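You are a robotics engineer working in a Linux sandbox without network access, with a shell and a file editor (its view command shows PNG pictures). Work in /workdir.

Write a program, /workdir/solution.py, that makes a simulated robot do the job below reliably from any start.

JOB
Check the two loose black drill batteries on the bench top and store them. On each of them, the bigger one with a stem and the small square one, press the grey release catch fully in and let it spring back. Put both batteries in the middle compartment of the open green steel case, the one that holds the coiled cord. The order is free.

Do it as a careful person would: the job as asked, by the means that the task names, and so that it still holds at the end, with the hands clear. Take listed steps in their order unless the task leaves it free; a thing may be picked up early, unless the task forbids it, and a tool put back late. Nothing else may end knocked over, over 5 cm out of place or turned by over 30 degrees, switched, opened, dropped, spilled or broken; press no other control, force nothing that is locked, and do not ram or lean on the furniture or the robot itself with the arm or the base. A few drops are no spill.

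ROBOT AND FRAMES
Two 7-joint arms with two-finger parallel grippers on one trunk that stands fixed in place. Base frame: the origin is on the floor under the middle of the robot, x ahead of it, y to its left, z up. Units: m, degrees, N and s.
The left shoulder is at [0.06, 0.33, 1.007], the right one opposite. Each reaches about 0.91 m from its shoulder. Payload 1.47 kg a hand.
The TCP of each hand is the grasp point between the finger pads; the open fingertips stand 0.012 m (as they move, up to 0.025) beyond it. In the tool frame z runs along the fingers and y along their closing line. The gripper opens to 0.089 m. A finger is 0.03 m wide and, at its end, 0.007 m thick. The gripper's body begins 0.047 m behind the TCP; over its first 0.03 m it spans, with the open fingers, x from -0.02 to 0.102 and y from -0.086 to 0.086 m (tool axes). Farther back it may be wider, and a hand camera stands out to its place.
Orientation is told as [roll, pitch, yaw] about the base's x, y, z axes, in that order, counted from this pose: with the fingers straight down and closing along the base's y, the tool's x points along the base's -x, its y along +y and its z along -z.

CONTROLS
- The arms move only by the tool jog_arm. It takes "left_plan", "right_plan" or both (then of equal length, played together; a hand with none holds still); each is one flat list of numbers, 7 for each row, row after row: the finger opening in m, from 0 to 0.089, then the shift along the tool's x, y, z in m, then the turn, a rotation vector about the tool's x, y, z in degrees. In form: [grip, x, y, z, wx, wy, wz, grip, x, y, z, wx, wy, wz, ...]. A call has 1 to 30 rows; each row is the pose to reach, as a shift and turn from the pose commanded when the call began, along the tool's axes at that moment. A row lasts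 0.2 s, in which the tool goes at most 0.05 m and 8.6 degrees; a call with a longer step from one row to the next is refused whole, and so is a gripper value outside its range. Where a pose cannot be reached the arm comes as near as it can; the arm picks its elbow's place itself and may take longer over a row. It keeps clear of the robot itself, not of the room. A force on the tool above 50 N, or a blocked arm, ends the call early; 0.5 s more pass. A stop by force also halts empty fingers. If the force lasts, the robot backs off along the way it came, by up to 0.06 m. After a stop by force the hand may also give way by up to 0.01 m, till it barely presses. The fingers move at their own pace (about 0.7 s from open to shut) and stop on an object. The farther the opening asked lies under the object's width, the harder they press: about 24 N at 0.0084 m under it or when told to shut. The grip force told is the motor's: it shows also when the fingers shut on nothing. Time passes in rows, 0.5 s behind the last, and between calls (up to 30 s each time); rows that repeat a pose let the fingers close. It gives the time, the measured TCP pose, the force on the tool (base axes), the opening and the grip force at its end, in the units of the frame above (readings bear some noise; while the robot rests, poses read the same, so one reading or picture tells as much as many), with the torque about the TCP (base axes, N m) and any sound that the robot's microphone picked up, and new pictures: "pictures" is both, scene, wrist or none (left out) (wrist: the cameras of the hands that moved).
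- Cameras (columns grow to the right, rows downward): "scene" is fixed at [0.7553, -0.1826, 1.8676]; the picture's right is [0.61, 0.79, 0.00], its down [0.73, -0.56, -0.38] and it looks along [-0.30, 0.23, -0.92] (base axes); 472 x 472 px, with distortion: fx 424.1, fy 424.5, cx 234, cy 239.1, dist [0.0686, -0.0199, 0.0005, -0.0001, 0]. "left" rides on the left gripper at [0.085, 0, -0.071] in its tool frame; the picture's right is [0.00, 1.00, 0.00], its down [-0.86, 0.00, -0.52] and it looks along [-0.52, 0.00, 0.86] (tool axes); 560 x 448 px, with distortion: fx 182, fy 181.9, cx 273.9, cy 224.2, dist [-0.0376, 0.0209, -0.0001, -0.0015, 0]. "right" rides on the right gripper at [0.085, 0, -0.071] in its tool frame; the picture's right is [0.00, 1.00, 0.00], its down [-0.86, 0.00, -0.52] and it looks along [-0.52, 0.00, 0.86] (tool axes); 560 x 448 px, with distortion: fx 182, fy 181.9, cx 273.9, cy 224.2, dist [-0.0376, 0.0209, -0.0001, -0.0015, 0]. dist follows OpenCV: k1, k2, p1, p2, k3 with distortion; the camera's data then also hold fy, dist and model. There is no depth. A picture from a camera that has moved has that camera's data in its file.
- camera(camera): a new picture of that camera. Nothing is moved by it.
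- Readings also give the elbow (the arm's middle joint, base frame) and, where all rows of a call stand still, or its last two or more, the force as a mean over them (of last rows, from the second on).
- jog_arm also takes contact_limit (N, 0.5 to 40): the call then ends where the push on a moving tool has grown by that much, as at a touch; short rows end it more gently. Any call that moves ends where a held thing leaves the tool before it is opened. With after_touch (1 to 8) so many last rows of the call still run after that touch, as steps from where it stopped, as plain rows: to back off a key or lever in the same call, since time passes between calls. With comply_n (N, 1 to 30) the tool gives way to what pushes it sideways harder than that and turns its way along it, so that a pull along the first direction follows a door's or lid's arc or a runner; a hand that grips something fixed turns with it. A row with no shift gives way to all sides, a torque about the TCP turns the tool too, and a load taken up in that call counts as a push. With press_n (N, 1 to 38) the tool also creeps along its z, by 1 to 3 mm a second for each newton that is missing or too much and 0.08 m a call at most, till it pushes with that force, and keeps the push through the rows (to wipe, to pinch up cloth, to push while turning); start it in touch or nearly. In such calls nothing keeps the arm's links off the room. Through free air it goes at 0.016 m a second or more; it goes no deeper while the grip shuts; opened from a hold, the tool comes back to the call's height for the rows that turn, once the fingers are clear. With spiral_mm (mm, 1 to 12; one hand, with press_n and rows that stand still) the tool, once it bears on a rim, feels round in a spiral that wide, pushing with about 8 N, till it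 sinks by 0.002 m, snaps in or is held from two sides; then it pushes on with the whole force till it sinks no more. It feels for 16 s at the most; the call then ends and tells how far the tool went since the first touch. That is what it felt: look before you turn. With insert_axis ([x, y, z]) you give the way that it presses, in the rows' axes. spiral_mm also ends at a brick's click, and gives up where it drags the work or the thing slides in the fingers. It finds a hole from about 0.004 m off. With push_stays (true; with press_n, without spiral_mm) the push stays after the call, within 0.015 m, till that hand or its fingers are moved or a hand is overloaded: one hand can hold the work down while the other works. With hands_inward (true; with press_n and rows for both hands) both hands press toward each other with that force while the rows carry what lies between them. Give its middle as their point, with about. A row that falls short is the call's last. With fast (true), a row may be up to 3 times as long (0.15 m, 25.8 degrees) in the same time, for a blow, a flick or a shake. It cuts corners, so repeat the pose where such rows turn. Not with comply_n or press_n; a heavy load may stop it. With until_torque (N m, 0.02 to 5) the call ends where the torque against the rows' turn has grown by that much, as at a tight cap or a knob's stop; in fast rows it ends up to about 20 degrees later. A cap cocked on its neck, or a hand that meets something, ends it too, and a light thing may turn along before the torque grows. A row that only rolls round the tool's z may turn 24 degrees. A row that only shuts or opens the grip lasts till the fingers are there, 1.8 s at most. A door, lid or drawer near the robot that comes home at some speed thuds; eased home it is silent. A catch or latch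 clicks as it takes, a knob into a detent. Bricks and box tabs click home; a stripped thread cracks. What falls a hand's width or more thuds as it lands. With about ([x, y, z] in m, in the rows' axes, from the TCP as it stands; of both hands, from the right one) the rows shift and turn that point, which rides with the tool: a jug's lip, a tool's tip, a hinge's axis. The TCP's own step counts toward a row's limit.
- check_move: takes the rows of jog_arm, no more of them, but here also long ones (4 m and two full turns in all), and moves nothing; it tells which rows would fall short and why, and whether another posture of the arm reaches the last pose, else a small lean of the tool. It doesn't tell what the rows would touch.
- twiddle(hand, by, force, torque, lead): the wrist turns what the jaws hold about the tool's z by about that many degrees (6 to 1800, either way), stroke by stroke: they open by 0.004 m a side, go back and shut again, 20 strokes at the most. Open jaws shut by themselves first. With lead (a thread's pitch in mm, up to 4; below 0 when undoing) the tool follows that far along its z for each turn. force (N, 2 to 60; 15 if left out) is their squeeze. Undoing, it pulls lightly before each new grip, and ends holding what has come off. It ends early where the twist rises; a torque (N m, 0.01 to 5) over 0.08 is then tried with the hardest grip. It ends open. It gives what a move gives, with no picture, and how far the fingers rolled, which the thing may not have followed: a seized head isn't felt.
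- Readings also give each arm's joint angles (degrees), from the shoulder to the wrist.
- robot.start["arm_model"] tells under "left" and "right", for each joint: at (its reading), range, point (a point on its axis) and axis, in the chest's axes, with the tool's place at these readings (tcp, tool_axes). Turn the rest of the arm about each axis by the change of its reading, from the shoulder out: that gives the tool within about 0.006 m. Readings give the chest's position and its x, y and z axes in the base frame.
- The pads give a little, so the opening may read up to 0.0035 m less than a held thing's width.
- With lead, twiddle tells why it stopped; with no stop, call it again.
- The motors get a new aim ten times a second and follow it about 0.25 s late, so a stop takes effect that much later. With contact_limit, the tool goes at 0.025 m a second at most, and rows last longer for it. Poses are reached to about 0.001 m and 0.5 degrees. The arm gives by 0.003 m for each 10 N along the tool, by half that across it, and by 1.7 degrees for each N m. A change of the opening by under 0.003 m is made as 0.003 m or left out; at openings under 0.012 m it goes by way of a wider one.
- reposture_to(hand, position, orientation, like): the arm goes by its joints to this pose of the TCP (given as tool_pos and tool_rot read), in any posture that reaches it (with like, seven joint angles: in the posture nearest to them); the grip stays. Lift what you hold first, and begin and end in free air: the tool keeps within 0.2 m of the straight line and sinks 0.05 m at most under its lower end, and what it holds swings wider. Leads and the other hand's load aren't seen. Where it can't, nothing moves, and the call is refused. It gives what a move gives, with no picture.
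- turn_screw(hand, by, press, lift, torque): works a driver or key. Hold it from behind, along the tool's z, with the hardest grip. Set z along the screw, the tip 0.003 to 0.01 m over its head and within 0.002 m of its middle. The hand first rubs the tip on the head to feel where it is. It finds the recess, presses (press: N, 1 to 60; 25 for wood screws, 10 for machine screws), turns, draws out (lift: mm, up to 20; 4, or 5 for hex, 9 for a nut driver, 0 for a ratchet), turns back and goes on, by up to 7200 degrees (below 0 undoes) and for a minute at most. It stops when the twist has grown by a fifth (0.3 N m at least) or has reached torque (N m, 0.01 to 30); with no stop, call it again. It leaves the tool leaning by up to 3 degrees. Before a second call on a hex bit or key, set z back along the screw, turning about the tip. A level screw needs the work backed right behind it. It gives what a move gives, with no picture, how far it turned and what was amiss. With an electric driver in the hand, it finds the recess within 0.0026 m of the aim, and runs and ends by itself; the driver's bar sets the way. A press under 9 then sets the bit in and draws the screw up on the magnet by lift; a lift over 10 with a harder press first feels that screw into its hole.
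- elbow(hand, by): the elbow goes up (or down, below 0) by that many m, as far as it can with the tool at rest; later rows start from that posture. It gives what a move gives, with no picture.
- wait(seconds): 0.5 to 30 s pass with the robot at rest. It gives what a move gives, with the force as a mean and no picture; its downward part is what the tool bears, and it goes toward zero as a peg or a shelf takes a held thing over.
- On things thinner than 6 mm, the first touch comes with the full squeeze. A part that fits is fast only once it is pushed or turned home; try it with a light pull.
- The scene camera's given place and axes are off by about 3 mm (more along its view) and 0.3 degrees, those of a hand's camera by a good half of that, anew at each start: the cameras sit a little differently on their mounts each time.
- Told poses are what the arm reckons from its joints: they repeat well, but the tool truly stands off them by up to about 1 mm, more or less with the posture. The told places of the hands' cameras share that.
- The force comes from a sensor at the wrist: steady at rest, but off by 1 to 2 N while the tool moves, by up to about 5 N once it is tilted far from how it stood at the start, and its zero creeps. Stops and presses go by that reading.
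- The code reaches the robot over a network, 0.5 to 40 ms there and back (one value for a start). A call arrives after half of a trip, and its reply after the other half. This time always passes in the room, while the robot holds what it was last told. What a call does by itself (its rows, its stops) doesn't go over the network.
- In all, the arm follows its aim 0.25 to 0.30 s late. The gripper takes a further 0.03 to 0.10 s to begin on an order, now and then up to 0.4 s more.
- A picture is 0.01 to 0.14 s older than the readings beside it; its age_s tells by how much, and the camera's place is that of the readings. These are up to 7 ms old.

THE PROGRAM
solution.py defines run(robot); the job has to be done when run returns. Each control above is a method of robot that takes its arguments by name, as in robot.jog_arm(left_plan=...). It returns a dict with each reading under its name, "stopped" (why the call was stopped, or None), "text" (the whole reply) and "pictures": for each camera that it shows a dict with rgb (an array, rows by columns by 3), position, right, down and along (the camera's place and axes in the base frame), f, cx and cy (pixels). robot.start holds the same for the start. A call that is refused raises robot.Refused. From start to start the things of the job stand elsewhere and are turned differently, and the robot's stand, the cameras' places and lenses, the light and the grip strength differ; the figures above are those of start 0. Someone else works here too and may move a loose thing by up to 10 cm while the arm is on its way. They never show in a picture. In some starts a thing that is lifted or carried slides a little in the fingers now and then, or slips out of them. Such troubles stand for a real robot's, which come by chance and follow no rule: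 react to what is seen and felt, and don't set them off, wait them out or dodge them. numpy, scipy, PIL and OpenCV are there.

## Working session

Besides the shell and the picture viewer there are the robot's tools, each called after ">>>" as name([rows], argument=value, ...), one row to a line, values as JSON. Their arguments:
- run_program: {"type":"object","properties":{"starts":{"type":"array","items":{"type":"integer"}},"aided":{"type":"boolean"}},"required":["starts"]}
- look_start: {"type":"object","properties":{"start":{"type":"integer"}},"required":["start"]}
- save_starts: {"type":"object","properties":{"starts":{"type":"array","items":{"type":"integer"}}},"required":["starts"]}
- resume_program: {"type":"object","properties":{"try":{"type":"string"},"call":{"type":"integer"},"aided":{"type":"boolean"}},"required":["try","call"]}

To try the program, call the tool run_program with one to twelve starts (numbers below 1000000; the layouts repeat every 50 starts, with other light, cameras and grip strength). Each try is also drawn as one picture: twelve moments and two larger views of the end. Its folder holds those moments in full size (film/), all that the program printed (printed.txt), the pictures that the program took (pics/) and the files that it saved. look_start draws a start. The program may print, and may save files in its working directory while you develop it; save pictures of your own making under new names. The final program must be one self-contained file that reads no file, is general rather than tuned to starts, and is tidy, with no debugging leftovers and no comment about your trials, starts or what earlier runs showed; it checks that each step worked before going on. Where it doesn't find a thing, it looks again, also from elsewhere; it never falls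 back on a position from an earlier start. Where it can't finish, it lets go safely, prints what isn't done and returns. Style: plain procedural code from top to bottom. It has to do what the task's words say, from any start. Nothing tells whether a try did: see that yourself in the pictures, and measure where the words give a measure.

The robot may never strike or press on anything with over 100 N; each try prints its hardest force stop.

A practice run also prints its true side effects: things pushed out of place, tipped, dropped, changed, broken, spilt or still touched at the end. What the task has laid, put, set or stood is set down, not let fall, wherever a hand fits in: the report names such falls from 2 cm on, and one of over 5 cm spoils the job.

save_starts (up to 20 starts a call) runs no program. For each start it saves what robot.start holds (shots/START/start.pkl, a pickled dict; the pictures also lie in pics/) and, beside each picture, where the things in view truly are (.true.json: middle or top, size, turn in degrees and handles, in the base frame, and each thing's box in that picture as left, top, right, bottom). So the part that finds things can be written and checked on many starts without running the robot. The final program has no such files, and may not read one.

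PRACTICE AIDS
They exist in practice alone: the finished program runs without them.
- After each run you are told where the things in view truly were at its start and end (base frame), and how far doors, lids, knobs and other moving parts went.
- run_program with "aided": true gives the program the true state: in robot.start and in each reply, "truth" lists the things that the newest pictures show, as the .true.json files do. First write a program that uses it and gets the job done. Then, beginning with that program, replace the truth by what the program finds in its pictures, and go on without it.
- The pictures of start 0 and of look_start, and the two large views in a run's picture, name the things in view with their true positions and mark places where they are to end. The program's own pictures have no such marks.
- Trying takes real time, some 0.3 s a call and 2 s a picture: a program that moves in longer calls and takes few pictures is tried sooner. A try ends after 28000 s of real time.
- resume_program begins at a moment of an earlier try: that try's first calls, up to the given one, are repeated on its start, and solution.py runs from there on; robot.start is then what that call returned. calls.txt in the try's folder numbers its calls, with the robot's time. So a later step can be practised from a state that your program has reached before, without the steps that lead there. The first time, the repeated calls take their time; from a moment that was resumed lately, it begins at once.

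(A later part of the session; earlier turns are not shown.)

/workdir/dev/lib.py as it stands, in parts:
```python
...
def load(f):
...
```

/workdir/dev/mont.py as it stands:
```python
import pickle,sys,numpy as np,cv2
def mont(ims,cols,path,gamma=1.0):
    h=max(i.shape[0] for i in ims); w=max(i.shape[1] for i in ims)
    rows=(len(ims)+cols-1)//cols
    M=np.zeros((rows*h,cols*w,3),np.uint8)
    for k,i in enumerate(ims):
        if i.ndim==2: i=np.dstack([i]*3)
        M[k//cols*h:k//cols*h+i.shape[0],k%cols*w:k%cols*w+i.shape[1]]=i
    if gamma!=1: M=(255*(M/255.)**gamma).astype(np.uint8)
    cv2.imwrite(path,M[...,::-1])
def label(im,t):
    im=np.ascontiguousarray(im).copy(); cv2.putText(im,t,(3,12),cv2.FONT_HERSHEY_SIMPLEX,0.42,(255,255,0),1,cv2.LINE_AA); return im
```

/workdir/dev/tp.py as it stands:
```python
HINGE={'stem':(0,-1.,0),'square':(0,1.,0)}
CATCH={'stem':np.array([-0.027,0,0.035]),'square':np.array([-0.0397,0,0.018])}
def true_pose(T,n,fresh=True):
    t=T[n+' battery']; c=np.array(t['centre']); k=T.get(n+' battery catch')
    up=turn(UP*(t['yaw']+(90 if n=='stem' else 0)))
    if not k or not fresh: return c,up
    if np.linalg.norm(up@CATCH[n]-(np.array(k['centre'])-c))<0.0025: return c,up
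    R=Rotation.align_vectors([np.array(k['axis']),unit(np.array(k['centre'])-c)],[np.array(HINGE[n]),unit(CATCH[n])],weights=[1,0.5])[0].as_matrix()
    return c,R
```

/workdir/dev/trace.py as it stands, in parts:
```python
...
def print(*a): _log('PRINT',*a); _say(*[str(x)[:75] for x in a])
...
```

```bash
cd /workdir && ls runs/010_start1; cut -c1-230 runs/010_start1/log.txt | head -40; cat dev/lib.py
```

```text
calls.txt
film
film.png
log.pkl
log.txt
pics
printed.txt
solution.py
9.9 search_case  -> ([[0.4706, 0.1539, 0.854] yaw -0.1 up [0.0, 0.0, 1.0]], 1.1876)  (0.8s)
18.1 refine_case  -> ([[0.4704, 0.1518, 0.854] yaw -0.1 up [0.0, 0.0, 1.0]], 0.8250)  (0.2s)
25.2 refine_case  -> ([[0.4704, 0.1518, 0.854] yaw -0.1 up [0.0, 0.0, 1.0]], 0.8456)  (0.2s)
   fit_level stem 3 ([[0.6049, -0.2095, 0.886] yaw 0.1 up [0.0, 0.0, 1.0]], 0.8413)
   fit_level stem 3 ([[0.5592, -0.2085, 0.886] yaw 178.6 up [0.0, 0.0, 1.0]], 0.4496)
37.3 find_on_bench stem  -> ([[0.6049, -0.2095, 0.886] yaw 0.1 up [0.0, 0.0, 1.0]], 0.8413)  (3.8s)
   fit_level square 3 ([[0.438, -0.2899, 0.873] yaw 59.8 up [0.0, 0.0, 1.0]], 1.0839)
   fit_level square 3 ([[0.4374, -0.2902, 0.873] yaw -122.8 up [0.0, 0.0, 1.0]], 0.8709)
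48.2 find_on_bench square  -> ([[0.438, -0.2899, 0.873] yaw 59.8 up [0.0, 0.0, 1.0]], 1.0839)  (2.5s)
STOCK {'stem': ([0.135, -0.361, 0.032], [0.0, 0.0, 1.0]), 'square': ([-0.031, -0.442, 0.019], [0.0, 0.0, 1.0])} set() {'right': np.float64(-2.2), 'left': np.float64(-1.0)} pic 20
48.2 next_step  -> (squeeze_catch, {cost: 0.0000, name: square, hand: right, tool: [[0.4368, -0.2921, 0.892] yaw -30.2 up [0.0, 0.0, -1.0]]})  (0.0s)
   fit_level square 1 ([[0.3105, -0.1765, 0.873] yaw 94.1 up [0.0, 0.0, 1.0]], 1.0437)
52.2 approach  -> False  (0.3s)
52.2 next_step  -> (squeeze_catch, {cost: 0.0000, name: square, hand: right, tool: [[0.3106, -0.179, 0.892] yaw 4.1 up [0.0, 0.0, -1.0]]})  (0.0s)
53.4 set_grip right  -> 0.0887 [0.4366, -0.292, 0.9514] [-0.2, 0.0, 150.2] F[0.0, 0.1, 0.2] T[-0.01, 0.01, 0.0] w0.0887 0.2 
56.5 approach  -> True  (0.0s)
58.7 move right {'touch': 3} -> False [0.3111, -0.179, 0.9157] [0.1, -0.1, -175.8] F[0.2, -0.4, 0.4] T[0.07, 0.03, 0.01] w0.0887 0.0 
63.3 move right {'touch': 3} -> False [0.311, -0.1788, 0.8913] [0.1, -0.2, -175.6] F[0.4, 0.1, 0.1] T[-0.01, 0.06, 0.0] w0.0887 0.2 
64.9 set_grip right  -> 0.0000 [0.3109, -0.1788, 0.8913] [0.1, -0.2, -175.6] F[0.3, 0.2, 0.3] T[-0.02, 0.04, 0.0] w0.0 19.5 
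66.5 set_grip right  -> 0.0840 [0.3109, -0.1788, 0.8913] [0.1, -0.2, -175.6] F[0.3, 0.0, 0.0] T[0.0, 0.05, 0.0] w0.084 0.0 
67.4 set_grip right  -> 0.0887 [0.3109, -0.1788, 0.8913] [0.1, -0.2, -175.6] F[0.4, 0.1, 0.2] T[0.0, 0.06, 0.0] w0.0887 0.1 
PRINT Setback: the square battery's catch didn't go in to its stop
73.4 set_grip right  -> 0.0887 [0.3108, -0.179, 1.0247] [0.0, 0.2, -176.1] F[0.3, 0.1, -0.1] T[-0.01, 0.04, 0.0] w0.0887 0.0 
82.7 refine_case  -> ([[0.4703, 0.1518, 0.854] yaw -0.1 up [0.0, 0.0, 1.0]], 0.8337)  (0.2s)
   fit_level stem 3 ([[0.6047, -0.2096, 0.886] yaw -0.1 up [0.0, 0.0, 1.0]], 0.8274)
   fit_level stem 3 ([[0.5591, -0.2088, 0.886] yaw 178.8 up [0.0, 0.0, 1.0]], 0.4380)
94.7 find_on_bench stem  -> ([[0.6047, -0.2096, 0.886] yaw -0.1 up [0.0, 0.0, 1.0]], 0.8274)  (3.7s)
   fit_level square 3 ([[0.4376, -0.2897, 0.873] yaw 59.8 up [0.0, 0.0, 1.0]], 1.0895)
   fit_level square 3 ([[0.4374, -0.2899, 0.873] yaw -122.0 up [0.0, 0.0, 1.0]], 0.8867)
105.2 find_on_bench square  -> ([[0.4376, -0.2897, 0.873] yaw 59.8 up [0.0, 0.0, 1.0]], 1.0895)  (2.4s)
STOCK {'stem': ([0.135, -0.361, 0.032], [0.0, 0.0, 1.0]), 'square': ([-0.032, -0.442, 0.019], [0.0, 0.0, 1.0])} set() {'right': np.float64(-2.3), 'left': np.float64(-1.0)} pic 35
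105.2 next_step  -> (squeeze_catch, {cost: 0.0000, name: square, hand: right, tool: [[0.4363, -0.2919, 0.892] yaw -30.2 up [0.0, 0.0, -1.0]]})  (0.0s)
   fit_level square 1 ([[0.3123, -0.1804, 0.873] yaw 94.0 up [0.0, 0.0, 1.0]], 0.9903)
109.2 approach  -> False  (0.2s)
109.2 next_step  -> (squeeze_catch, {cost: 3.0000, name: square, hand: right, tool: [[0.3125, -0.1829, 0.892] yaw 4.0 up [0.0, 0.0, -1.0]]})  (0.0s)
110.5 set_grip right  -> 0.0887 [0.4364, -0.2917, 0.9517] [0.2, -0.2, 150.1] F[0.4, 0.0, -0.1] T[0.0, 0.06, -0.01] w0.0887 0.1 
113.5 approach  -> True  (0.0s)
115.7 move right {'touch': 3} -> False [0.3134, -0.1821, 0.9161] [-0.1, -0.1, -176.3] F[0.3, 0.0, 0.2] T[0.01, 0.04, 0.0] w0.0887 0.1 
120.3 move right {'touch': 3} -> False [0.3133, -0.1827, 0.8911] [-0.1, -0.2, -176.3] F[0.1, -0.3, 0.2] T[0.05, 0.02, 0.0] w0.0887 0.1 
121.9 set_grip right  -> 0.0000 [0.3132, -0.1828, 0.8915] [-0.1, -0.1, -175.9] F[0.5, 0.1, 0.3] T[-0.01, 0.07, 0.0] w0.0 22.7 
import sys,glob,time; sys.path.insert(0,'dev'); sys.path.insert(0,'.')
from mont import *
for f in ['a_head','b_arm','c_vision']: exec(open(f'src/{f}.py').read())
exec(open('dev/tp.py').read())
def load(f):
    L=pickle.load(open(f,'rb'))
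    for e in L:
        e['run']=f.split('/')[1]
        p=e['pic']; h=e['hand']
        p['free']=np.ones(p['rgb'].shape[:2],np.uint8) if h=='scene' else free_of_hand(p,tool_pose(e,h),e['reply'][h+'_width'])
        T=e['truth']; e['poses']={n:true_pose(T,n) for n in PARTS}
        e['sure']={n:n+' battery catch' in e['seen'] and n+' battery' in e['seen'] for n in PARTS}
        t=T['steel case middle bay']; e['case']=(np.array(t['top']),turn(UP*(t['yaw']+90)))
    return L
def rgb_of(view,gamma=0.6):
    im=np.clip(np.exp(view['colour'])-6,0,255); im=(255*(im/255.)**gamma).astype(np.uint8); im[~view['seen']]//=3
    return im
def hulls(name,view,pose,parts=None,S=1):
    out=[]
    sph=np.array([unit(np.array(v,float)) for v in itertools.product((-1,-.5,0,.5,1),repeat=3) if max(map(abs,v))==1])
    for k,(m,h,r) in PARTS[name].items():
        if parts and k not in parts: continue
        P=(m+CORNERS*(np.array(h)-r))[:,None]+r*sph
        out.append(cv2.convexHull(np.int32((in_view(view,to_base(pose,P.reshape(-1,3)))*S+(S-1)/2)*8)))
    return out
def mask(name,view,pose,parts=None):
    m=np.zeros(view['seen'].shape,np.uint8)
    for h in hulls(name,view,pose,parts): cv2.fillConvexPoly(m,h,1,cv2.LINE_8,3)
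    return m>0
def draw(im,name,view,pose,c=(255,255,0),S=1):
    cv2.polylines(im,hulls(name,view,pose,None,S),True,c,1,cv2.LINE_AA,3); return im
```

```bash
cd /workdir && cat dev/mont.py && cat > dev/show.py <<'E'
import sys,pickle,numpy as np,cv2
L=pickle.load(open(sys.argv[1]+'/log.pkl','rb'))
ims=[]
for i in map(int,sys.argv[2:]):
    im=L[i]['pic']['rgb'].copy(); im=cv2.resize(im,(560,448)); cv2.putText(im,f"{i} {L[i]['hand']} {L[i]['by'][-1]} t{L[i]['reply']['time']:.0f}",(5,18),0,0.55,(255,255,0),1); ims.append(im)
while len(ims)%2 and len(ims)>1: ims.append(ims[0]*0)
im=ims[0] if len(ims)==1 else np.vstack([np.hstack(ims[i:i+2]) for i in range(0,len(ims),2)])
cv2.imwrite('/tmp/v.png',im[...,::-1])
E
python3 dev/show.py runs/010_start1 19 20
```

```text
import pickle,sys,numpy as np,cv2
def mont(ims,cols,path,gamma=1.0):
    h=max(i.shape[0] for i in ims); w=max(i.shape[1] for i in ims)
    rows=(len(ims)+cols-1)//cols
    M=np.zeros((rows*h,cols*w,3),np.uint8)
    for k,i in enumerate(ims):
        if i.ndim==2: i=np.dstack([i]*3)
        M[k//cols*h:k//cols*h+i.shape[0],k%cols*w:k%cols*w+i.shape[1]]=i
    if gamma!=1: M=(255*(M/255.)**gamma).astype(np.uint8)
    cv2.imwrite(path,M[...,::-1])
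def label(im,t):
    im=np.ascontiguousarray(im).copy(); cv2.putText(im,t,(3,12),cv2.FONT_HERSHEY_SIMPLEX,0.42,(255,255,0),1,cv2.LINE_AA); return im
```

View /tmp/v.png

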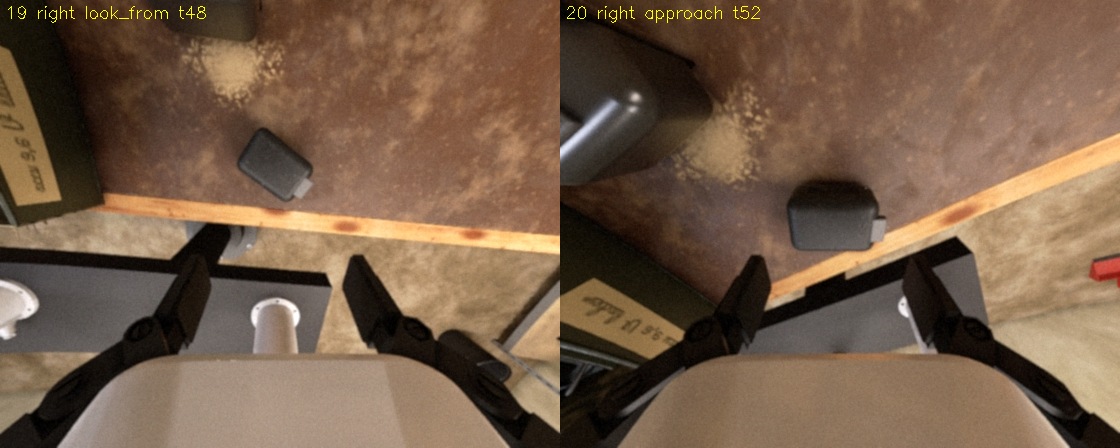

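```bash
cd /workdir && for s in 5 8; do echo == $s; grep -v "fit_level\|refine_case\|find_on\|search_case" runs/010_start$s/log.txt | cut -c1-260 | sed 's/ up \[0.0, 0.0, -\?1.0\]//g' | awk '/out of reach/{n++} n<2' | grep -v "nudge" | head -60; done
```

```text
== 5
STOCK {'stem': ([0.14, -0.366, 0.032], [0.0, 0.0, 1.0]), 'square': ([-0.065, -0.45, 0.019], [0.0, 0.0, 1.0])} set() {'right': np.float64(-0.6), 'left': np.float64(0.8)} pic 20
47.0 next_step  -> (squeeze_catch, {cost: 0.0000, name: square, hand: right, tool: [[0.4496, -0.2433, 0.892] yaw 65.9]})  (0.0s)
52.4 approach  -> True  (0.5s)
54.8 move right {'touch': 3} -> False [0.4483, -0.2402, 0.9154] [-0.2, 0.2, -114.1] F[0.1, 0.1, 0.0] T[-0.03, 0.01, 0.0] w0.0888 0.1 
58.0 move right {'touch': 3} -> False [0.4487, -0.2403, 0.8915] [0.1, -0.2, -114.1] F[0.3, 0.3, 0.1] T[-0.04, 0.05, 0.0] w0.0888 0.0 
59.1 set_grip right  -> 0.0818 [0.4496, -0.2406, 0.8937] [0.3, -0.1, -114.0] F[1.4, 0.1, 3.5] T[-0.18, 0.12, -0.04] w0.0818 27.5 
60.6 set_grip right  -> 0.0868 [0.4483, -0.2409, 0.8918] [0.4, 0.0, -114.0] F[0.1, 0.6, -0.2] T[-0.09, 0.02, -0.01] w0.0868 0.1 
61.6 set_grip right  -> 0.0868 [0.4483, -0.2409, 0.8917] [0.4, 0.0, -114.0] F[0.1, 0.6, -0.2] T[-0.1, 0.02, -0.01] w0.0868 0.1 
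PRINT Setback: the square battery's catch didn't spring back
67.4 set_grip right  -> 0.0868 [0.4487, -0.2399, 1.0253] [-0.1, -0.3, -114.0] F[0.4, 0.2, -0.2] T[-0.03, 0.07, -0.01] w0.0868 0.0 
STOCK {'stem': ([0.141, -0.366, 0.032], [0.0, 0.0, 1.0]), 'square': ([-0.067, -0.45, 0.019], [0.0, 0.0, 1.0])} set() {'right': np.float64(-0.4), 'left': np.float64(0.8)} pic 36
100.3 next_step  -> (squeeze_catch, {cost: 3.0000, name: square, hand: right, tool: [[0.4483, -0.2433, 0.892] yaw 64.9]})  (0.0s)
104.7 approach  -> False  (0.3s)
104.7 next_step  -> (squeeze_catch, {cost: 0.0000, name: square, hand: right, tool: [[0.4548, -0.2724, 0.892] yaw 64.8]})  (0.0s)
105.7 approach  -> False  (0.2s)
105.7 next_step  -> (squeeze_catch, {cost: 0.0000, name: square, hand: right, tool: [[0.4642, -0.3138, 0.892] yaw 62.5]})  (0.0s)
109.5 approach  -> True  (0.5s)
111.9 move right {'touch': 3} -> False [0.4637, -0.3137, 0.916] [0.3, 0.0, -116.7] F[0.2, 0.3, 0.1] T[-0.05, 0.04, -0.01] w0.0868 0.0 
115.0 move right {'touch': 3} -> False [0.4641, -0.3142, 0.8918] [-0.4, 0.1, -116.7] F[0.4, 0.4, -0.3] T[-0.06, 0.07, 0.0] w0.0868 0.1 
116.7 set_grip right  -> 0.0818 [0.465, -0.3146, 0.8935] [-0.2, 0.3, -116.6] F[0.9, 0.4, 4.8] T[0.17, 0.32, 0.01] w0.0818 27.6 
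118.3 set_grip right  -> 0.0832 [0.4649, -0.3149, 0.8922] [-0.5, 0.1, -116.8] F[2.1, -0.5, 2.7] T[-0.19, 0.07, 0.02] w0.0832 10.2 
120.8 set_grip right  -> 0.0888 [0.4656, -0.3149, 0.893] [-0.7, 0.2, -116.7] F[0.3, 0.6, 0.1] T[-0.09, 0.05, -0.01] w0.0888 0.2 
PRINT Setback: the square battery's catch didn't spring back
126.6 set_grip right  -> 0.0888 [0.4611, -0.3132, 1.024] [0.3, 0.0, -116.8] F[0.5, 0.3, -0.5] T[-0.04, 0.08, -0.01] w0.0888 0.1 
STOCK {'stem': ([0.14, -0.366, 0.032], [0.0, 0.0, 1.0]), 'square': ([-0.05, -0.525, 0.019], [0.0, 0.0, 1.0])} set() {'right': np.float64(-0.4), 'left': np.float64(0.8)} pic 54
160.2 next_step  -> (squeeze_catch, {cost: 3.0000, name: square, hand: right, tool: [[0.4645, -0.3181, 0.892] yaw 61.7]})  (0.0s)
165.8 approach  -> True  (0.5s)
168.2 move right {'touch': 3} -> False [0.4641, -0.315, 0.9161] [0.1, 0.0, -117.4] F[0.4, 0.3, -0.3] T[-0.04, 0.07, -0.01] w0.0888 0.2 
172.7 move right {'touch': 3} -> False [0.4636, -0.3148, 0.8924] [0.1, 0.0, -117.4] F[0.3, 0.5, -0.1] T[-0.07, 0.05, -0.01] w0.0888 0.1 
174.4 set_grip right  -> 0.0818 [0.4648, -0.315, 0.8942] [0.2, 0.1, -117.4] F[0.5, 0.6, 3.5] T[0.14, 0.15, 0.0] w0.0818 27.6 
175.4 set_grip right  -> 0.0851 [0.4638, -0.3151, 0.8917] [0.1, -0.1, -117.4] F[-0.9, -0.1, -1.2] T[-0.07, -0.03, -0.03] w0.0851 3.1 
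176.3 set_grip right  -> 0.0888 [0.4639, -0.3153, 0.8928] [0.1, -0.1, -117.4] F[0.2, 0.3, -0.3] T[-0.04, 0.03, 0.0] w0.0888 0.1 
177.2 next_step  -> (poke_catch, {cost: 0.0000, name: stem, hand: right, tool: [[0.6285, -0.1602, 0.9504] yaw 89.6]})  (0.0s)
181.6 approach  -> True  (0.7s)
183.6 set_grip right  -> 0.0000 [0.6267, -0.1588, 1.0108] [0.3, 0.1, -89.8] F[0.1, 0.0, 0.0] T[-0.01, 0.01, -0.01] w0.0 22.6 
186.3 move right {'touch': 3} -> False [0.6263, -0.1583, 0.958] [-0.2, 0.0, -89.8] F[0.2, 0.4, -0.3] T[-0.07, 0.03, -0.01] w0.0 22.7 
189.2 move right {'touch': 2} -> True [0.6265, -0.1583, 0.9498] [-0.1, 0.0, -89.8] F[0.3, 0.1, 0.2] T[-0.02, 0.04, -0.01] w0.0 22.1 
200.2 move right {'touch': 2} -> True [0.6268, -0.1588, 0.9499] [0.0, 0.0, -89.4] F[0.1, 0.5, 0.3] T[-0.1, 0.08, -0.01] w0.0 22.2 
204.2 set_grip right  -> 0.0888 [0.6257, -0.1582, 0.9806] [0.0, 0.0, -89.9] F[-0.1, 0.5, -0.4] T[-0.08, 0.0, -0.01] w0.0888 0.1 
204.2 next_step  -> (carry, {cost: 3.4969, name: stem, hand: right, tool: [[0.6329, -0.1845, 0.9086] yaw 90.3 up [-0.17, 0.0, -0.98]], width: 0.0500, opening: 0.0720, place: [[0.4793, 0.1927, 0.896] yaw 90.0]})  (0.3s)
206.5 approach  -> True  (0.6s)
208.0 set_grip right  -> 0.0716 [0.6342, -0.1842, 0.9686] [0.0, -10.0, -90.4] F[0.3, 0.7, -0.2] T[-0.12, 0.05, -0.01] w0.0716 0.0 
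211.4 move right {'touch': 5} -> False [0.6338, -0.1834, 0.9086] [0.0, -10.0, -90.9] F[0.3, 0.6, -0.2] T[-0.11, 0.06, -0.01] w0.0716 0.0 
212.8 set_grip right  -> 0.0502 [0.6339, -0.1835, 0.909] [0.0, -10.0, -90.9] F[0.1, 0.5, 0.2] T[-0.03, 0.01, 0.0] w0.0502 27.9 
deliver RAISED RuntimeError('a place is out of reach')
== 8
STOCK {'stem': ([0.139, -0.362, 0.032], [0.0, 0.0, 1.0]), 'square': ([-0.067, -0.391, 0.019], [0.0, 0.0, 1.0])} set() {'right': np.float64(0.2), 'left': np.float64(1.9)} pic 20
47.9 next_step  -> (squeeze_catch, {cost: 0.0000, name: square, hand: right, tool: [[0.449, -0.237, 0.892] yaw 58.6]})  (0.0s)
53.0 approach  -> True  (0.5s)
55.5 move right {'touch': 3} -> False [0.4486, -0.2369, 0.9161] [0.1, 0.1, -122.8] F[-0.1, 0.0, 0.1] T[0.01, -0.03, 0.0] w0.0889 0.1 
59.4 move right {'touch': 3} -> False [0.449, -0.2373, 0.8916] [0.0, 0.0, -122.7] F[-0.3, -0.3, 0.0] T[0.03, -0.05, 0.0] w0.0889 0.0 
61.1 set_grip right  -> 0.0823 [0.4491, -0.2373, 0.8931] [0.1, 0.2, -122.6] F[0.1, 0.1, 3.4] T[0.24, 0.11, -0.01] w0.0823 28.0 
62.6 set_grip right  -> 0.0819 [0.45, -0.2384, 0.893] [0.2, 0.2, -122.5] F[1.0, -1.1, 2.0] T[-0.03, -0.06, -0.03] w0.0819 9.3 
63.5 set_grip right  -> 0.0889 [0.449, -0.237, 0.8918] [0.2, 0.2, -122.5] F[0.0, -0.4, 0.0] T[0.05, -0.01, 0.0] w0.0889 0.0 
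PRINT Setback: the square battery's catch didn't spring back
69.3 set_grip right  -> 0.0889 [0.4497, -0.2376, 1.0244] [0.0, 0.0, -122.5] F[-0.3, 0.2, -0.3] T[-0.03, -0.05, 0.0] w0.0889 0.0 
STOCK {'stem': ([0.139, -0.362, 0.032], [0.0, 0.0, 1.0]), 'square': ([-0.068, -0.392, 0.019], [0.0, 0.0, 1.0])} set() {'right': np.float64(0.2), 'left': np.float64(1.9)} pic 36
101.9 next_step  -> (squeeze_catch, {cost: 3.0000, name: square, hand: right, tool: [[0.4483, -0.2379, 0.892] yaw 57.7]})  (0.0s)
107.1 approach  -> True  (0.5s)
109.5 move right {'touch': 3} -> False [0.449, -0.2382, 0.9162] [0.1, 0.0, -123.6] F[-0.3, 0.3, -0.3] T[-0.05, -0.04, -0.01] w0.0889 0.1 
114.0 move right {'touch': 3} -> False [0.4488, -0.2376, 0.8927] [-0.2, 0.4, -123.6] F[-0.2, 0.1, -0.1] T[-0.03, -0.04, -0.02] w0.0889 0.0 
115.7 set_grip right  -> 0.0823 [0.4499, -0.2377, 0.8944] [-0.1, 0.3, -123.7] F[0.2, -1.6, 4.0] T[-0.15, -0.11, -0.05] w0.0823 27.6 
117.7 set_grip right  -> 0.0854 [0.4502, -0.2377, 0.8945] [0.0, 0.3, -123.6] F[1.0, -0.4, -0.1] T[0.04, -0.03, -0.03] w0.0854 4.3 
118.8 set_grip right  -> 0.0889 [0.4502, -0.2377, 0.8945] [0.0, 0.3, -123.6] F[-0.1, 0.2, -0.1] T[-0.03, -0.01, -0.01] w0.0889 0.0 
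119.6 next_step  -> (poke_catch, {cost: 0.0000, name: stem, hand: right, tool: [[0.628, -0.2098, 0.9504] yaw 91.1]})  (0.0s)
123.8 approach  -> True  (0.7s)
125.7 set_grip right  -> 0.0000 [0.627, -0.2101, 1.0111] [0.2, 0.1, -89.9] F[-0.2, 0.2, -0.1] T[-0.03, -0.03, -0.01] w0.0 22.7 
128.5 move right {'touch': 3} -> False [0.6287, -0.2097, 0.9583] [0.2, 0.0, -89.9] F[0.0, 0.2, 0.0] T[-0.04, 0.0, 0.0] w0.0 23.3 
131.0 move right {'touch': 2} -> True [0.6287, -0.2104, 0.9507] [0.2, 0.0, -89.9] F[-0.3, 0.3, 0.4] T[-0.05, -0.04, -0.01] w0.0 22.5 
141.1 move right {'touch': 2} -> True [0.6289, -0.2103, 0.9503] [-0.1, 0.1, -89.9] F[-0.2, -0.2, 0.3] T[0.02, -0.03, -0.01] w0.0 22.4 
143.5 set_grip right  -> 0.0889 [0.6279, -0.2104, 0.9809] [0.1, -0.3, -89.9] F[-0.3, 0.3, 0.0] T[-0.03, -0.05, -0.01] w0.0889 0.2 
143.5 next_step  -> (carry, {cost: 2.4622, name: stem, hand: right, tool: [[0.6347, -0.2324, 0.909] yaw 90.2], width: 0.0500, opening: 0.0720, place: [[0.4802, 0.1401, 0.896] yaw 90.0]})  (0.2s)
145.8 approach  -> True  (0.7s)
147.3 set_grip right  -> 0.0722 [0.6358, -0.2319, 0.969] [0.3, -0.3, -89.7] F[-0.1, 0.3, -0.2] T[-0.04, -0.02, -0.01] w0.0722 0.2 
150.6 move right {'touch': 5} -> False [0.6356, -0.2308, 0.9085] [-0.2, -0.2, -90.2] F[0.0, 0.2, -0.4] T[-0.02, -0.01, 0.0] w0.0722 0.0 
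152.0 set_grip right  -> 0.0499 [0.6359, -0.2313, 0.9087] [-0.1, 0.2, -90.3] F[0.2, 0.1, -0.3] T[-0.09, 0.0, -0.1] w0.0499 28.2 
deliver RAISED RuntimeError('a place is out of reach')
```

```bash
cd /workdir && for s in 3; do echo == $s; grep -v "refine_case\|find_on\|search_case" runs/010_start$s/log.txt | cut -c1-250 | sed 's/ up \[0.0, 0.0, -\?1.0\]//g' | grep -v "nudge\|fit_level [a-z]* 3\|set_grip" | head -64; done; python3 - <<'E'
import pickle
s=pickle.load(open('/workdir/shots/0/start.pkl','rb')); print(s['arm_model']['right']['range'])
E
```

```text
== 3
STOCK {'stem': ([0.135, -0.362, 0.032], [0.0, 0.0, 1.0]), 'square': ([0.018, -0.278, 0.019], [0.0, 0.0, 1.0])} set() {'right': np.float64(-0.6), 'left': np.float64(0.4)} pic 20
47.8 next_step  -> (squeeze_catch, {cost: 3.6393, name: square, hand: right, tool: [[0.4859, -0.1785, 0.8919] yaw 13.9 up [0.17, 0.0, -0.98]]})  (0.0s)
   fit_level square 1 ([[0.4879, -0.1752, 0.873] yaw 103.5], 1.0628)
   fit_level square 1 ([[0.4883, -0.1753, 0.873] yaw 103.6], 1.1328)
51.7 approach  -> True  (0.5s)
53.9 move right {'touch': 3} -> False [0.4865, -0.1782, 0.9163] [0.0, 10.0, -166.6] F[0.0, 0.1, 0.1] T[-0.01, 0.0, 0.0] w0.0888 0.1 
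58.5 move right {'touch': 3} -> False [0.487, -0.1782, 0.8916] [0.0, 10.0, -166.6] F[-0.3, 0.2, 0.0] T[-0.02, -0.04, 0.0] w0.0888 0.0 
62.2 next_step  -> (poke_catch, {cost: 0.0000, name: stem, hand: right, tool: [[0.5755, -0.2591, 0.9504] yaw 89.7]})  (0.0s)
   fit_level stem 1 ([[0.6042, -0.2599, 0.886] yaw 1.3], 0.9173)
   fit_level stem 1 ([[0.6045, -0.2592, 0.886] yaw -1.6], 0.9382)
   fit_level stem 1 ([[0.6042, -0.2594, 0.886] yaw 0.2], 0.9116)
68.7 approach  -> True  (1.0s)
73.3 move right {'touch': 3} -> False [0.5753, -0.2595, 0.9583] [0.2, -0.1, -89.8] F[0.3, -0.1, -0.3] T[0.01, 0.04, 0.01] w0.0 17.7 
76.7 move right {'touch': 2} -> True [0.5757, -0.2595, 0.9464] [0.2, 0.0, -89.8] F[-0.1, 0.0, 0.4] T[-0.02, 0.04, 0.01] w0.0 17.8 
PRINT Setback: the fingertips missed the stem battery's catch
STOCK {'stem': ([0.126, -0.309, 0.032], [0.0, 0.0, 1.0]), 'square': ([0.017, -0.278, 0.019], [0.0, 0.0, 1.0])} set() {'right': np.float64(-0.6), 'left': np.float64(0.2)} pic 39
115.9 next_step  -> (poke_catch, {cost: 0.0000, name: stem, hand: right, tool: [[0.5669, -0.2076, 0.9504] yaw 92.3]})  (0.0s)
   fit_level stem 1 ([[0.5958, -0.206, 0.886] yaw 0.9], 0.9086)
   fit_level stem 1 ([[0.5957, -0.2076, 0.886] yaw 1.4], 0.8675)
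121.8 approach  -> True  (0.7s)
126.6 move right {'touch': 3} -> False [0.5666, -0.2085, 0.9581] [0.0, -0.1, -88.6] F[-0.2, 0.0, 0.0] T[0.0, -0.03, 0.0] w0.0 18.0 
129.1 move right {'touch': 2} -> True [0.5666, -0.2085, 0.9506] [0.0, -0.1, -88.6] F[0.1, 0.1, 0.2] T[0.0, 0.0, 0.0] w0.0 15.5 
139.1 move right {'touch': 2} -> True [0.5668, -0.2088, 0.9504] [0.0, -0.1, -88.6] F[-0.3, 0.0, 0.1] T[-0.01, -0.02, 0.01] w0.0 16.2 
141.4 next_step  -> (carry, {cost: 2.4622, name: stem, hand: right, tool: [[0.5737, -0.2301, 0.909] yaw 91.4], width: 0.0500, opening: 0.0720, place: [[0.4315, 0.0903, 0.896] yaw 90.0]})  (0.2s)
   fit_level stem 1 ([[0.597, -0.2053, 0.886] yaw 0.2], 1.0117)
   fit_level stem 1 ([[0.5971, -0.2058, 0.886] yaw 0.8], 1.0140)
143.7 approach  -> True  (0.7s)
148.6 move right {'touch': 5} -> False [0.5747, -0.2279, 0.9084] [-0.2, 0.1, -89.2] F[0.0, -0.3, -0.3] T[0.03, 0.0, 0.0] w0.0716 0.0 
deliver RAISED RuntimeError('a place is out of reach')
PRINT Setback: a place is out of reach
152.7 move right {'touch': 8} -> True [0.5747, -0.2286, 0.9097] [0.0, 0.1, -89.3] F[0.1, 0.0, 0.7] T[0.08, -0.05, -0.1] w0.05 22.0 
155.0 lower right  -> True [0.5748, -0.2286, 0.9097] [0.0, 0.1, -89.2] F[-4.8, -1.1, 10.5] T[0.0, 0.15, -0.01] w0.05 22.1 
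170.8 fit_tumbled stem  -> ([[0.5399, 0.242, 0.9725] yaw -75.2 up [-0.35, -0.13, -0.93]], 0.0655)  (9.0s)
170.8 find_in_case stem  -> ([[0.5399, 0.242, 0.9725] yaw -75.2 up [-0.35, -0.13, -0.93]], 0.0655)  (9.6s)
192.5 fit_tumbled stem  -> ([[0.5962, -0.2068, 0.8866] yaw 1.1 up [0.04, 0.02, 1.0]], 0.9214)  (6.3s)
192.5 fit_tumbled square  -> ([[0.5294, 0.231, 0.9663] yaw 93.8 up [0.17, 0.98, -0.06]], 0.2406)  (4.7s)
192.5 find_in_case square  -> ([[0.5294, 0.231, 0.9663] yaw 93.8 up [0.17, 0.98, -0.06]], 0.2406)  (5.2s)
215.5 fit_tumbled square  -> ([[0.487, -0.1746, 0.8709] yaw 103.2 up [0.01, -0.03, 1.0]], 1.0427)  (3.6s)
STOCK {'stem': ([0.125, -0.31, 0.032], [0.0, 0.0, 1.0]), 'square': ([0.017, -0.278, 0.019], [0.0, 0.0, 1.0])} set() {'right': np.float64(-0.6), 'left': np.float64(0.2)} pic 57
215.5 next_step  -> (carry, {cost: 2.4622, name: stem, hand: right, tool: [[0.5728, -0.2297, 0.909] yaw 91.5], width: 0.0500, opening: 0.0720, place: [[0.4315, 0.0903, 0.896] yaw 90.0]})  (0.2s)
   fit_level stem 1 ([[0.5946, -0.2066, 0.886] yaw -0.1], 1.0130)
   fit_level stem 1 ([[0.5949, -0.2072, 0.886] yaw 0.8], 1.0335)
225.2 approach  -> True  (0.7s)
230.0 move right {'touch': 5} -> False [0.5727, -0.2297, 0.9081] [0.1, -0.1, -89.5] F[-0.2, -0.2, -0.3] T[0.02, -0.03, 0.0] w0.0716 0.0 
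deliver RAISED RuntimeError('a place is out of reach')
PRINT Setback: a place is out of reach
234.7 move right {'touch': 8} -> True [0.5728, -0.2296, 0.9093] [0.2, -0.1, -89.3] F[-0.1, -0.4, 0.5] T[0.12, -0.03, 0.1] w0.05 21.8 
236.9 lower right  -> True [0.5729, -0.2296, 0.9093] [0.2, -0.1, -89.3] F[-5.2, -1.8, 10.5] T[0.08, 0.11, 0.02] w0.05 22.0 
253.2 fit_tumbled stem  -> ([[0.5211, 0.26, 0.9971] yaw -146.6 up [0.93, 0.06, -0.37]], 0.0651)  (8.6s)
253.2 find_in_case stem  -> ([[0.5211, 0.26, 0.9971] yaw -146.6 up [0.93, 0.06, -0.37]], 0.0651)  (9.1s)
274.4 fit_tumbled stem  -> ([[0.5948, -0.207, 0.8866] yaw 1.1 up [0.06, 0.01, 1.0]], 0.9167)  (6.5s)
274.4 fit_tumbled square  -> ([[0.5199, 0.2431, 0.9677] yaw 98.9 up [0.02, -0.92, -0.39]], 0.1610)  (4.7s)
274.4 find_in_case square  -> ([[0.5199, 0.2431, 0.9677] yaw 98.9 up [0.02, -0.92, -0.39]], 0.1610)  (5.3s)
297.5 fit_tumbled square  -> ([[0.4876, -0.1742, 0.8722] yaw 103.4 up [0.01, -0.07, 1.0]], 1.0267)  (3.3s)
STOCK {'stem': ([0.123, -0.311, 0.032], [0.0, 0.0, 1.0]), 'square': ([0.017, -0.277, 0.019], [0.0, 0.0, 1.0])} set() {'right': np.float64(-0.6), 'left': np.float64(0.2)} pic 73
297.5 next_step  -> (carry, {cost: 2.4622, name: stem, hand: right, tool: [[0.5703, -0.2297, 0.909] yaw 90.1], width: 0.0500, opening: 0.0720, place: [[0.4315, 0.0903, 0.896] yaw 90.0]})  (0.2s)
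   fit_level stem 1 ([[0.5932, -0.2059, 0.886] yaw -0.4], 1.0444)
   fit_level stem 1 ([[0.5933, -0.2066, 0.886] yaw -0.2], 1.0170)
306.8 approach  -> True  (0.7s)
311.6 move right {'touch': 5} -> False [0.5708, -0.2287, 0.9088] [-0.4, 0.0, -90.3] F[-0.1, -0.4, -0.5] T[0.03, -0.02, 0.01] w0.0716 0.0 
deliver RAISED RuntimeError('a place is out of reach')
PRINT Setback: a place is out of reach
315.8 move right {'touch': 8} -> True [0.5702, -0.2282, 0.9095] [-0.2, -0.1, -89.9] F[-0.5, -1.2, 1.1] T[0.18, 0.01, 0.1] w0.05 21.9 
318.1 lower right  -> True [0.5703, -0.2282, 0.9095] [-0.2, -0.1, -89.9] F[-5.0, -2.1, 11.2] T[0.05, 0.18, 0.03] w0.05 21.7 
[[-175.0, 175.0], [-116.0, 118.0], [-175.0, 175.0], [-3.0, 181.0], [-175.0, 175.0], [-95.0, 178.0], [-175.0, 175.0]]
```

```bash
cd /workdir && grep -v "refine_case\|find_on\|search_case\|find_in\|fit_tumb" runs/010_start3/log.txt | cut -c1-280 | sed 's/ up \[0.0, 0.0, -\?1.0\]//g' | grep -v "fit_level [a-z]* 3" | grep -B9 -A12 "get round"; for s in 0 4 6; do grep "PRINT\|STOCK\|next_step" runs/010_start$s/log.txt | cut -c1-250 | sed 's/ up \[0.0, 0.0, -\?1.0\]//g;s/np.float64//g'| tail -n +4; done
```

```text
481.3 set_grip right  -> 0.0580 [0.4547, 0.0668, 0.9237] [0.2, 0.1, 0.1] F[1.0, -1.7, 0.2] T[0.02, 0.01, -0.01] w0.058 0.5 
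PRINT Setback: a place is out of reach
487.1 set_grip right  -> 0.0888 [0.4823, 0.095, 1.0238] [-8.7, 8.0, -0.6] F[0.0, -0.8, -0.5] T[0.1, 0.01, -0.02] w0.0888 0.0 
STOCK {'stem': ([-0.029, -0.019, 0.046], [0.1, 0.0, 1.0]), 'square': ([0.016, -0.278, 0.019], [0.0, 0.0, 1.0])} set() {'right': np.float64(-0.5), 'left': np.float64(0.4)} pic 116
527.6 next_step  -> (carry, {cost: 7.0963, name: stem, hand: right, tool: [[0.4625, 0.0592, 0.9215] yaw 0.4 up [0.0, -0.11, -0.99]], width: 0.0500, opening: 0.0610, place: [[0.4315, 0.0903, 0.896] yaw 90.0]})  (0.7s)
533.5 set_grip right  -> 0.0609 [0.4296, -0.1967, 1.0174] [0.1, 10.6, -160.1] F[0.2, -0.5, -0.6] T[0.07, 0.01, 0.01] w0.0609 0.0 
536.6 approach  -> True  (0.0s)
537.5 set_grip right  -> 0.0609 [0.4626, 0.0521, 0.9809] [-6.5, 0.0, -179.6] F[0.3, -0.1, -0.8] T[0.03, 0.05, 0.0] w0.0609 0.0 
540.6 move right {'touch': 5} -> True [0.4624, 0.0586, 0.9328] [-6.4, 0.0, -179.7] F[0.5, -0.3, 0.0] T[0.03, 0.05, 0.0] w0.0609 0.0 
PRINT Setback: the fingers didn't get round the stem battery
546.0 set_grip right  -> 0.0888 [0.4627, 0.0529, 1.0245] [-6.6, 0.1, -179.6] F[0.1, -0.3, -0.7] T[0.05, 0.02, 0.0] w0.0888 0.0 
STOCK {'stem': ([-0.029, -0.019, 0.046], [0.1, 0.0, 1.0]), 'square': ([0.016, -0.278, 0.019], [0.0, 0.0, 1.0])} set() {'right': np.float64(-0.5), 'left': np.float64(0.4)} pic 125
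583.3 next_step  -> (carry, {cost: 7.4536, name: stem, hand: left, tool: [[0.4254, 0.1086, 0.9175] yaw -89.3 up [-0.0, 0.02, -1.0]], width: 0.0360, opening: 0.0580, place: [[0.4475, 0.0823, 0.896] yaw 90.0]})  (0.8s)
589.1 set_grip left  -> 0.0580 [0.3586, 0.3599, 1.1908] [-0.2, 20.1, -179.8] F[-0.3, -0.8, 0.7] T[0.11, 0.0, 0.06] w0.058 0.1 
595.8 approach  -> True  (0.0s)
596.7 set_grip left  -> 0.0580 [0.4265, 0.1082, 0.9778] [1.4, 0.0, 90.6] F[-0.6, -0.9, 0.4] T[0.13, -0.07, 0.01] w0.058 0.1 
599.9 move left {'touch': 5} -> False [0.4256, 0.108, 0.9175] [1.4, 0.0, 90.6] F[-0.7, -1.1, 0.6] T[0.16, -0.08, 0.0] w0.058 0.4 
601.0 set_grip left  -> 0.0380 [0.4251, 0.108, 0.9175] [1.5, 0.0, 90.5] F[-1.5, -1.1, 0.3] T[0.13, -0.1, -0.06] w0.038 20.9 
610.0 move left {'touch': 8} -> True [0.4329, 0.1094, 0.9149] [-0.2, 6.3, 90.1] F[0.1, -1.0, -1.7] T[0.27, 0.03, 0.02] w0.038 21.7 
611.2 nudge left  -> None [0.4328, 0.109, 0.9143] [-0.2, 6.3, 90.1] F[0.9, 1.0, 2.8] T[0.3, 0.11, 0.01] w0.038 21.5 
611.2 lower left  -> True [0.4328, 0.109, 0.9143] [-0.2, 6.3, 90.1] F[0.9, 1.0, 2.8] T[0.3, 0.11, 0.01] w0.038 21.5 
611.2 deliver  -> True  (0.0s)
70.9 next_step  -> (poke_catch, {cost: 1.5000, name: stem, hand: right, tool: [[0.725, -0.0497, 0.9519] yaw 92.0 up [0.09, 0.24, -0.97]]})  (0.0s)
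98.3 next_step  -> (carry, {cost: 4.7122, name: stem, hand: right, tool: [[0.7346, -0.094, 0.9059] yaw -89.0 up [-0.5, 0.0, -0.87]], width: 0.0500, opening: 0.0720, place: [[0.5885, -0.0056, 0.886] yaw -90.0]})  (2.2s)
108.8 next_step  -> (carry, {cost: 4.7122, name: stem, hand: right, tool: [[0.7369, -0.0833, 0.9059] yaw -89.8 up [-0.5, 0.0, -0.87]], width: 0.0500, opening: 0.0720, place: [[0.5885, -0.0056, 0.886] yaw -90.0]})  (2.1s)
STOCK {'stem': ([-0.037, -0.31, 0.032], [0.0, 0.0, 1.0]), 'square': ([0.007, -0.615, 0.019], [0.0, 0.0, 1.0])} set() {'right': (0.2), 'left': (-1.0)} pic 43
199.2 next_step  -> (carry, {cost: 3.4622, name: stem, hand: left, tool: [[0.5521, 0.0171, 0.9076] yaw -179.6 up [-0.34, 0.0, -0.94]], width: 0.0500, opening: 0.0720, place: [[0.5808, 0.2919, 0.896] yaw 89.9]})  (0.3s)
STOCK {'stem': ([-0.035, -0.016, 0.048], [0.2, 0.0, 1.0]), 'square': ([0.007, -0.614, 0.019], [0.0, 0.0, 1.0])} {'stem'} {'right': (0.1), 'left': (-1.0)} pic 54
270.7 next_step  -> (carry, {cost: 1.4000, name: square, hand: right, tool: [[0.6247, -0.3101, 0.8895] yaw 8.8], width: 0.0560, opening: 0.0780, place: [[0.5885, -0.0056, 0.873] yaw -90.0]})  (1.3s)
STOCK {'stem': ([-0.036, -0.016, 0.047], [0.1, 0.0, 1.0]), 'square': ([-0.03, -0.311, 0.019], [0.0, 0.0, 1.0])} {'stem'} {'right': (0.1), 'left': (-1.0)} pic 65
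330.6 next_step  -> (carry, {cost: 1.8000, name: square, hand: left, tool: [[0.5886, -0.0067, 0.8895] yaw -91.0], width: 0.0560, opening: 0.0780, place: [[0.6548, 0.3403, 0.883] yaw 89.9]})  (0.2s)
STOCK {'stem': ([-0.037, -0.017, 0.046], [0.1, 0.0, 1.0]), 'square': ([0.045, 0.037, 0.034], [-0.0, 0.1, 1.0])} {'stem', 'square'} {'right': (0.1), 'left': (-1.1)} pic 71
382.6 next_step  -> (None, None)  (0.0s)
PRINT Both catches are pressed and both batteries are stored.
87.7 next_step  -> (carry, {cost: 8.3430, name: stem, hand: right, tool: [[0.6815, -0.1298, 0.9074] yaw -89.9 up [0.34, -0.13, -0.93]], width: 0.0500, opening: 0.0720, place: [[0.5315, 0.2409, 0.896] yaw 89.8]})  (1.3s)
STOCK {'stem': ([-0.037, -0.013, 0.047], [0.2, -0.0, 1.0]), 'square': ([-0.078, -0.456, 0.019], [0.0, 0.0, 1.0])} {'stem'} {'right': (-1.5), 'left': (0.8)} pic 31
157.3 next_step  -> (carry, {cost: 2.2000, name: square, hand: left, tool: [[0.4899, -0.2022, 0.8895] yaw 25.6], width: 0.0560, opening: 0.0780, place: [[0.6137, 0.2891, 0.883] yaw 89.8]})  (0.2s)
STOCK {'stem': ([-0.037, -0.015, 0.046], [0.1, 0.0, 1.0]), 'square': ([0.049, 0.04, 0.031], [-0.0, 0.0, 1.0])} {'stem', 'square'} {'right': (-1.5), 'left': (0.8)} pic 37
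206.9 next_step  -> (None, None)  (0.0s)
PRINT Both catches are pressed and both batteries are stored.
88.0 next_step  -> (carry, {cost: 4.7122, name: stem, hand: right, tool: [[0.7333, -0.0926, 0.9059] yaw 90.8 up [0.5, 0.0, -0.87]], width: 0.0500, opening: 0.0720, place: [[0.5869, -0.0049, 0.886] yaw -90.0]})  (2.1s)
STOCK {'stem': ([-0.03, -0.309, 0.032], [0.0, 0.0, 1.0]), 'square': ([0.073, -0.499, 0.019], [0.0, 0.0, 1.0])} set() {'right': (1.6), 'left': (0.0)} pic 36
178.2 next_step  -> (carry, {cost: 3.4622, name: stem, hand: left, tool: [[0.5569, 0.0189, 0.9076] yaw -179.8 up [-0.34, 0.0, -0.94]], width: 0.0500, opening: 0.0720, place: [[0.5788, 0.2926, 0.896] yaw 90.0]})  (0.3s)
STOCK {'stem': ([-0.035, -0.017, 0.049], [0.1, 0.0, 1.0]), 'square': ([0.073, -0.499, 0.019], [0.0, 0.0, 1.0])} {'stem'} {'right': (1.6), 'left': (0.1)} pic 47
250.2 next_step  -> (carry, {cost: 1.4000, name: square, hand: right, tool: [[0.6905, -0.1935, 0.8895] yaw -99.2], width: 0.0560, opening: 0.0780, place: [[0.5869, -0.0049, 0.873] yaw 180.0]})  (1.7s)
STOCK {'stem': ([-0.036, -0.016, 0.049], [0.1, 0.1, 1.0]), 'square': ([-0.031, -0.309, 0.019], [0.0, 0.0, 1.0])} {'stem'} {'right': (1.6), 'left': (0.1)} pic 58
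314.4 next_step  -> (carry, {cost: 1.4639, name: square, hand: left, tool: [[0.5855, -0.0042, 0.8895] yaw -0.0], width: 0.0560, opening: 0.0780, place: [[0.6447, 0.3411, 0.883] yaw 90.0]})  (0.1s)
PRINT Setback: stopped in row 8 (left hand): the held thing left the tool; the commanded pose is now the measured one
STOCK {'stem': ([-0.036, -0.017, 0.05], [0.1, 0.1, 1.0]), 'square': ([-0.027, -0.285, 0.019], [0.0, 0.0, 1.0])} {'stem'} {'right': (1.6), 'left': (0.1)} pic 69
370.9 next_step  -> (carry, {cost: 2.8000, name: square, hand: left, tool: [[0.5896, 0.0198, 0.8965] yaw -23.8], width: 0.0560, opening: 0.0780, place: [[0.6447, 0.3411, 0.883] yaw 90.0]})  (0.2s)
PRINT Setback: stopped in row 4 (left hand): the held thing left the tool; the commanded pose is now the measured one
STOCK {'stem': ([-0.035, -0.017, 0.049], [0.1, 0.0, 1.0]), 'square': ([-0.025, -0.283, 0.019], [0.0, 0.0, 1.0])} {'stem'} {'right': (1.6), 'left': (0.1)} pic 80
422.6 next_step  -> (carry, {cost: 2.5897, name: square, hand: left, tool: [[0.5956, 0.0204, 0.8892] yaw -29.2 up [-0.17, 0.0, -0.98]], width: 0.0560, opening: 0.0780, place: [[0.6607, 0.3331, 0.883] yaw 90.0]})  (0.2s)
STOCK {'stem': ([-0.035, -0.017, 0.048], [0.1, 0.1, 1.0]), 'square': ([0.047, 0.032, 0.034], [-0.1, 0.1, 1.0])} {'square', 'stem'} {'right': (1.6), 'left': (0.1)} pic 86
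468.8 next_step  -> (None, None)  (0.0s)
PRINT Both catches are pressed and both batteries are stored.
```

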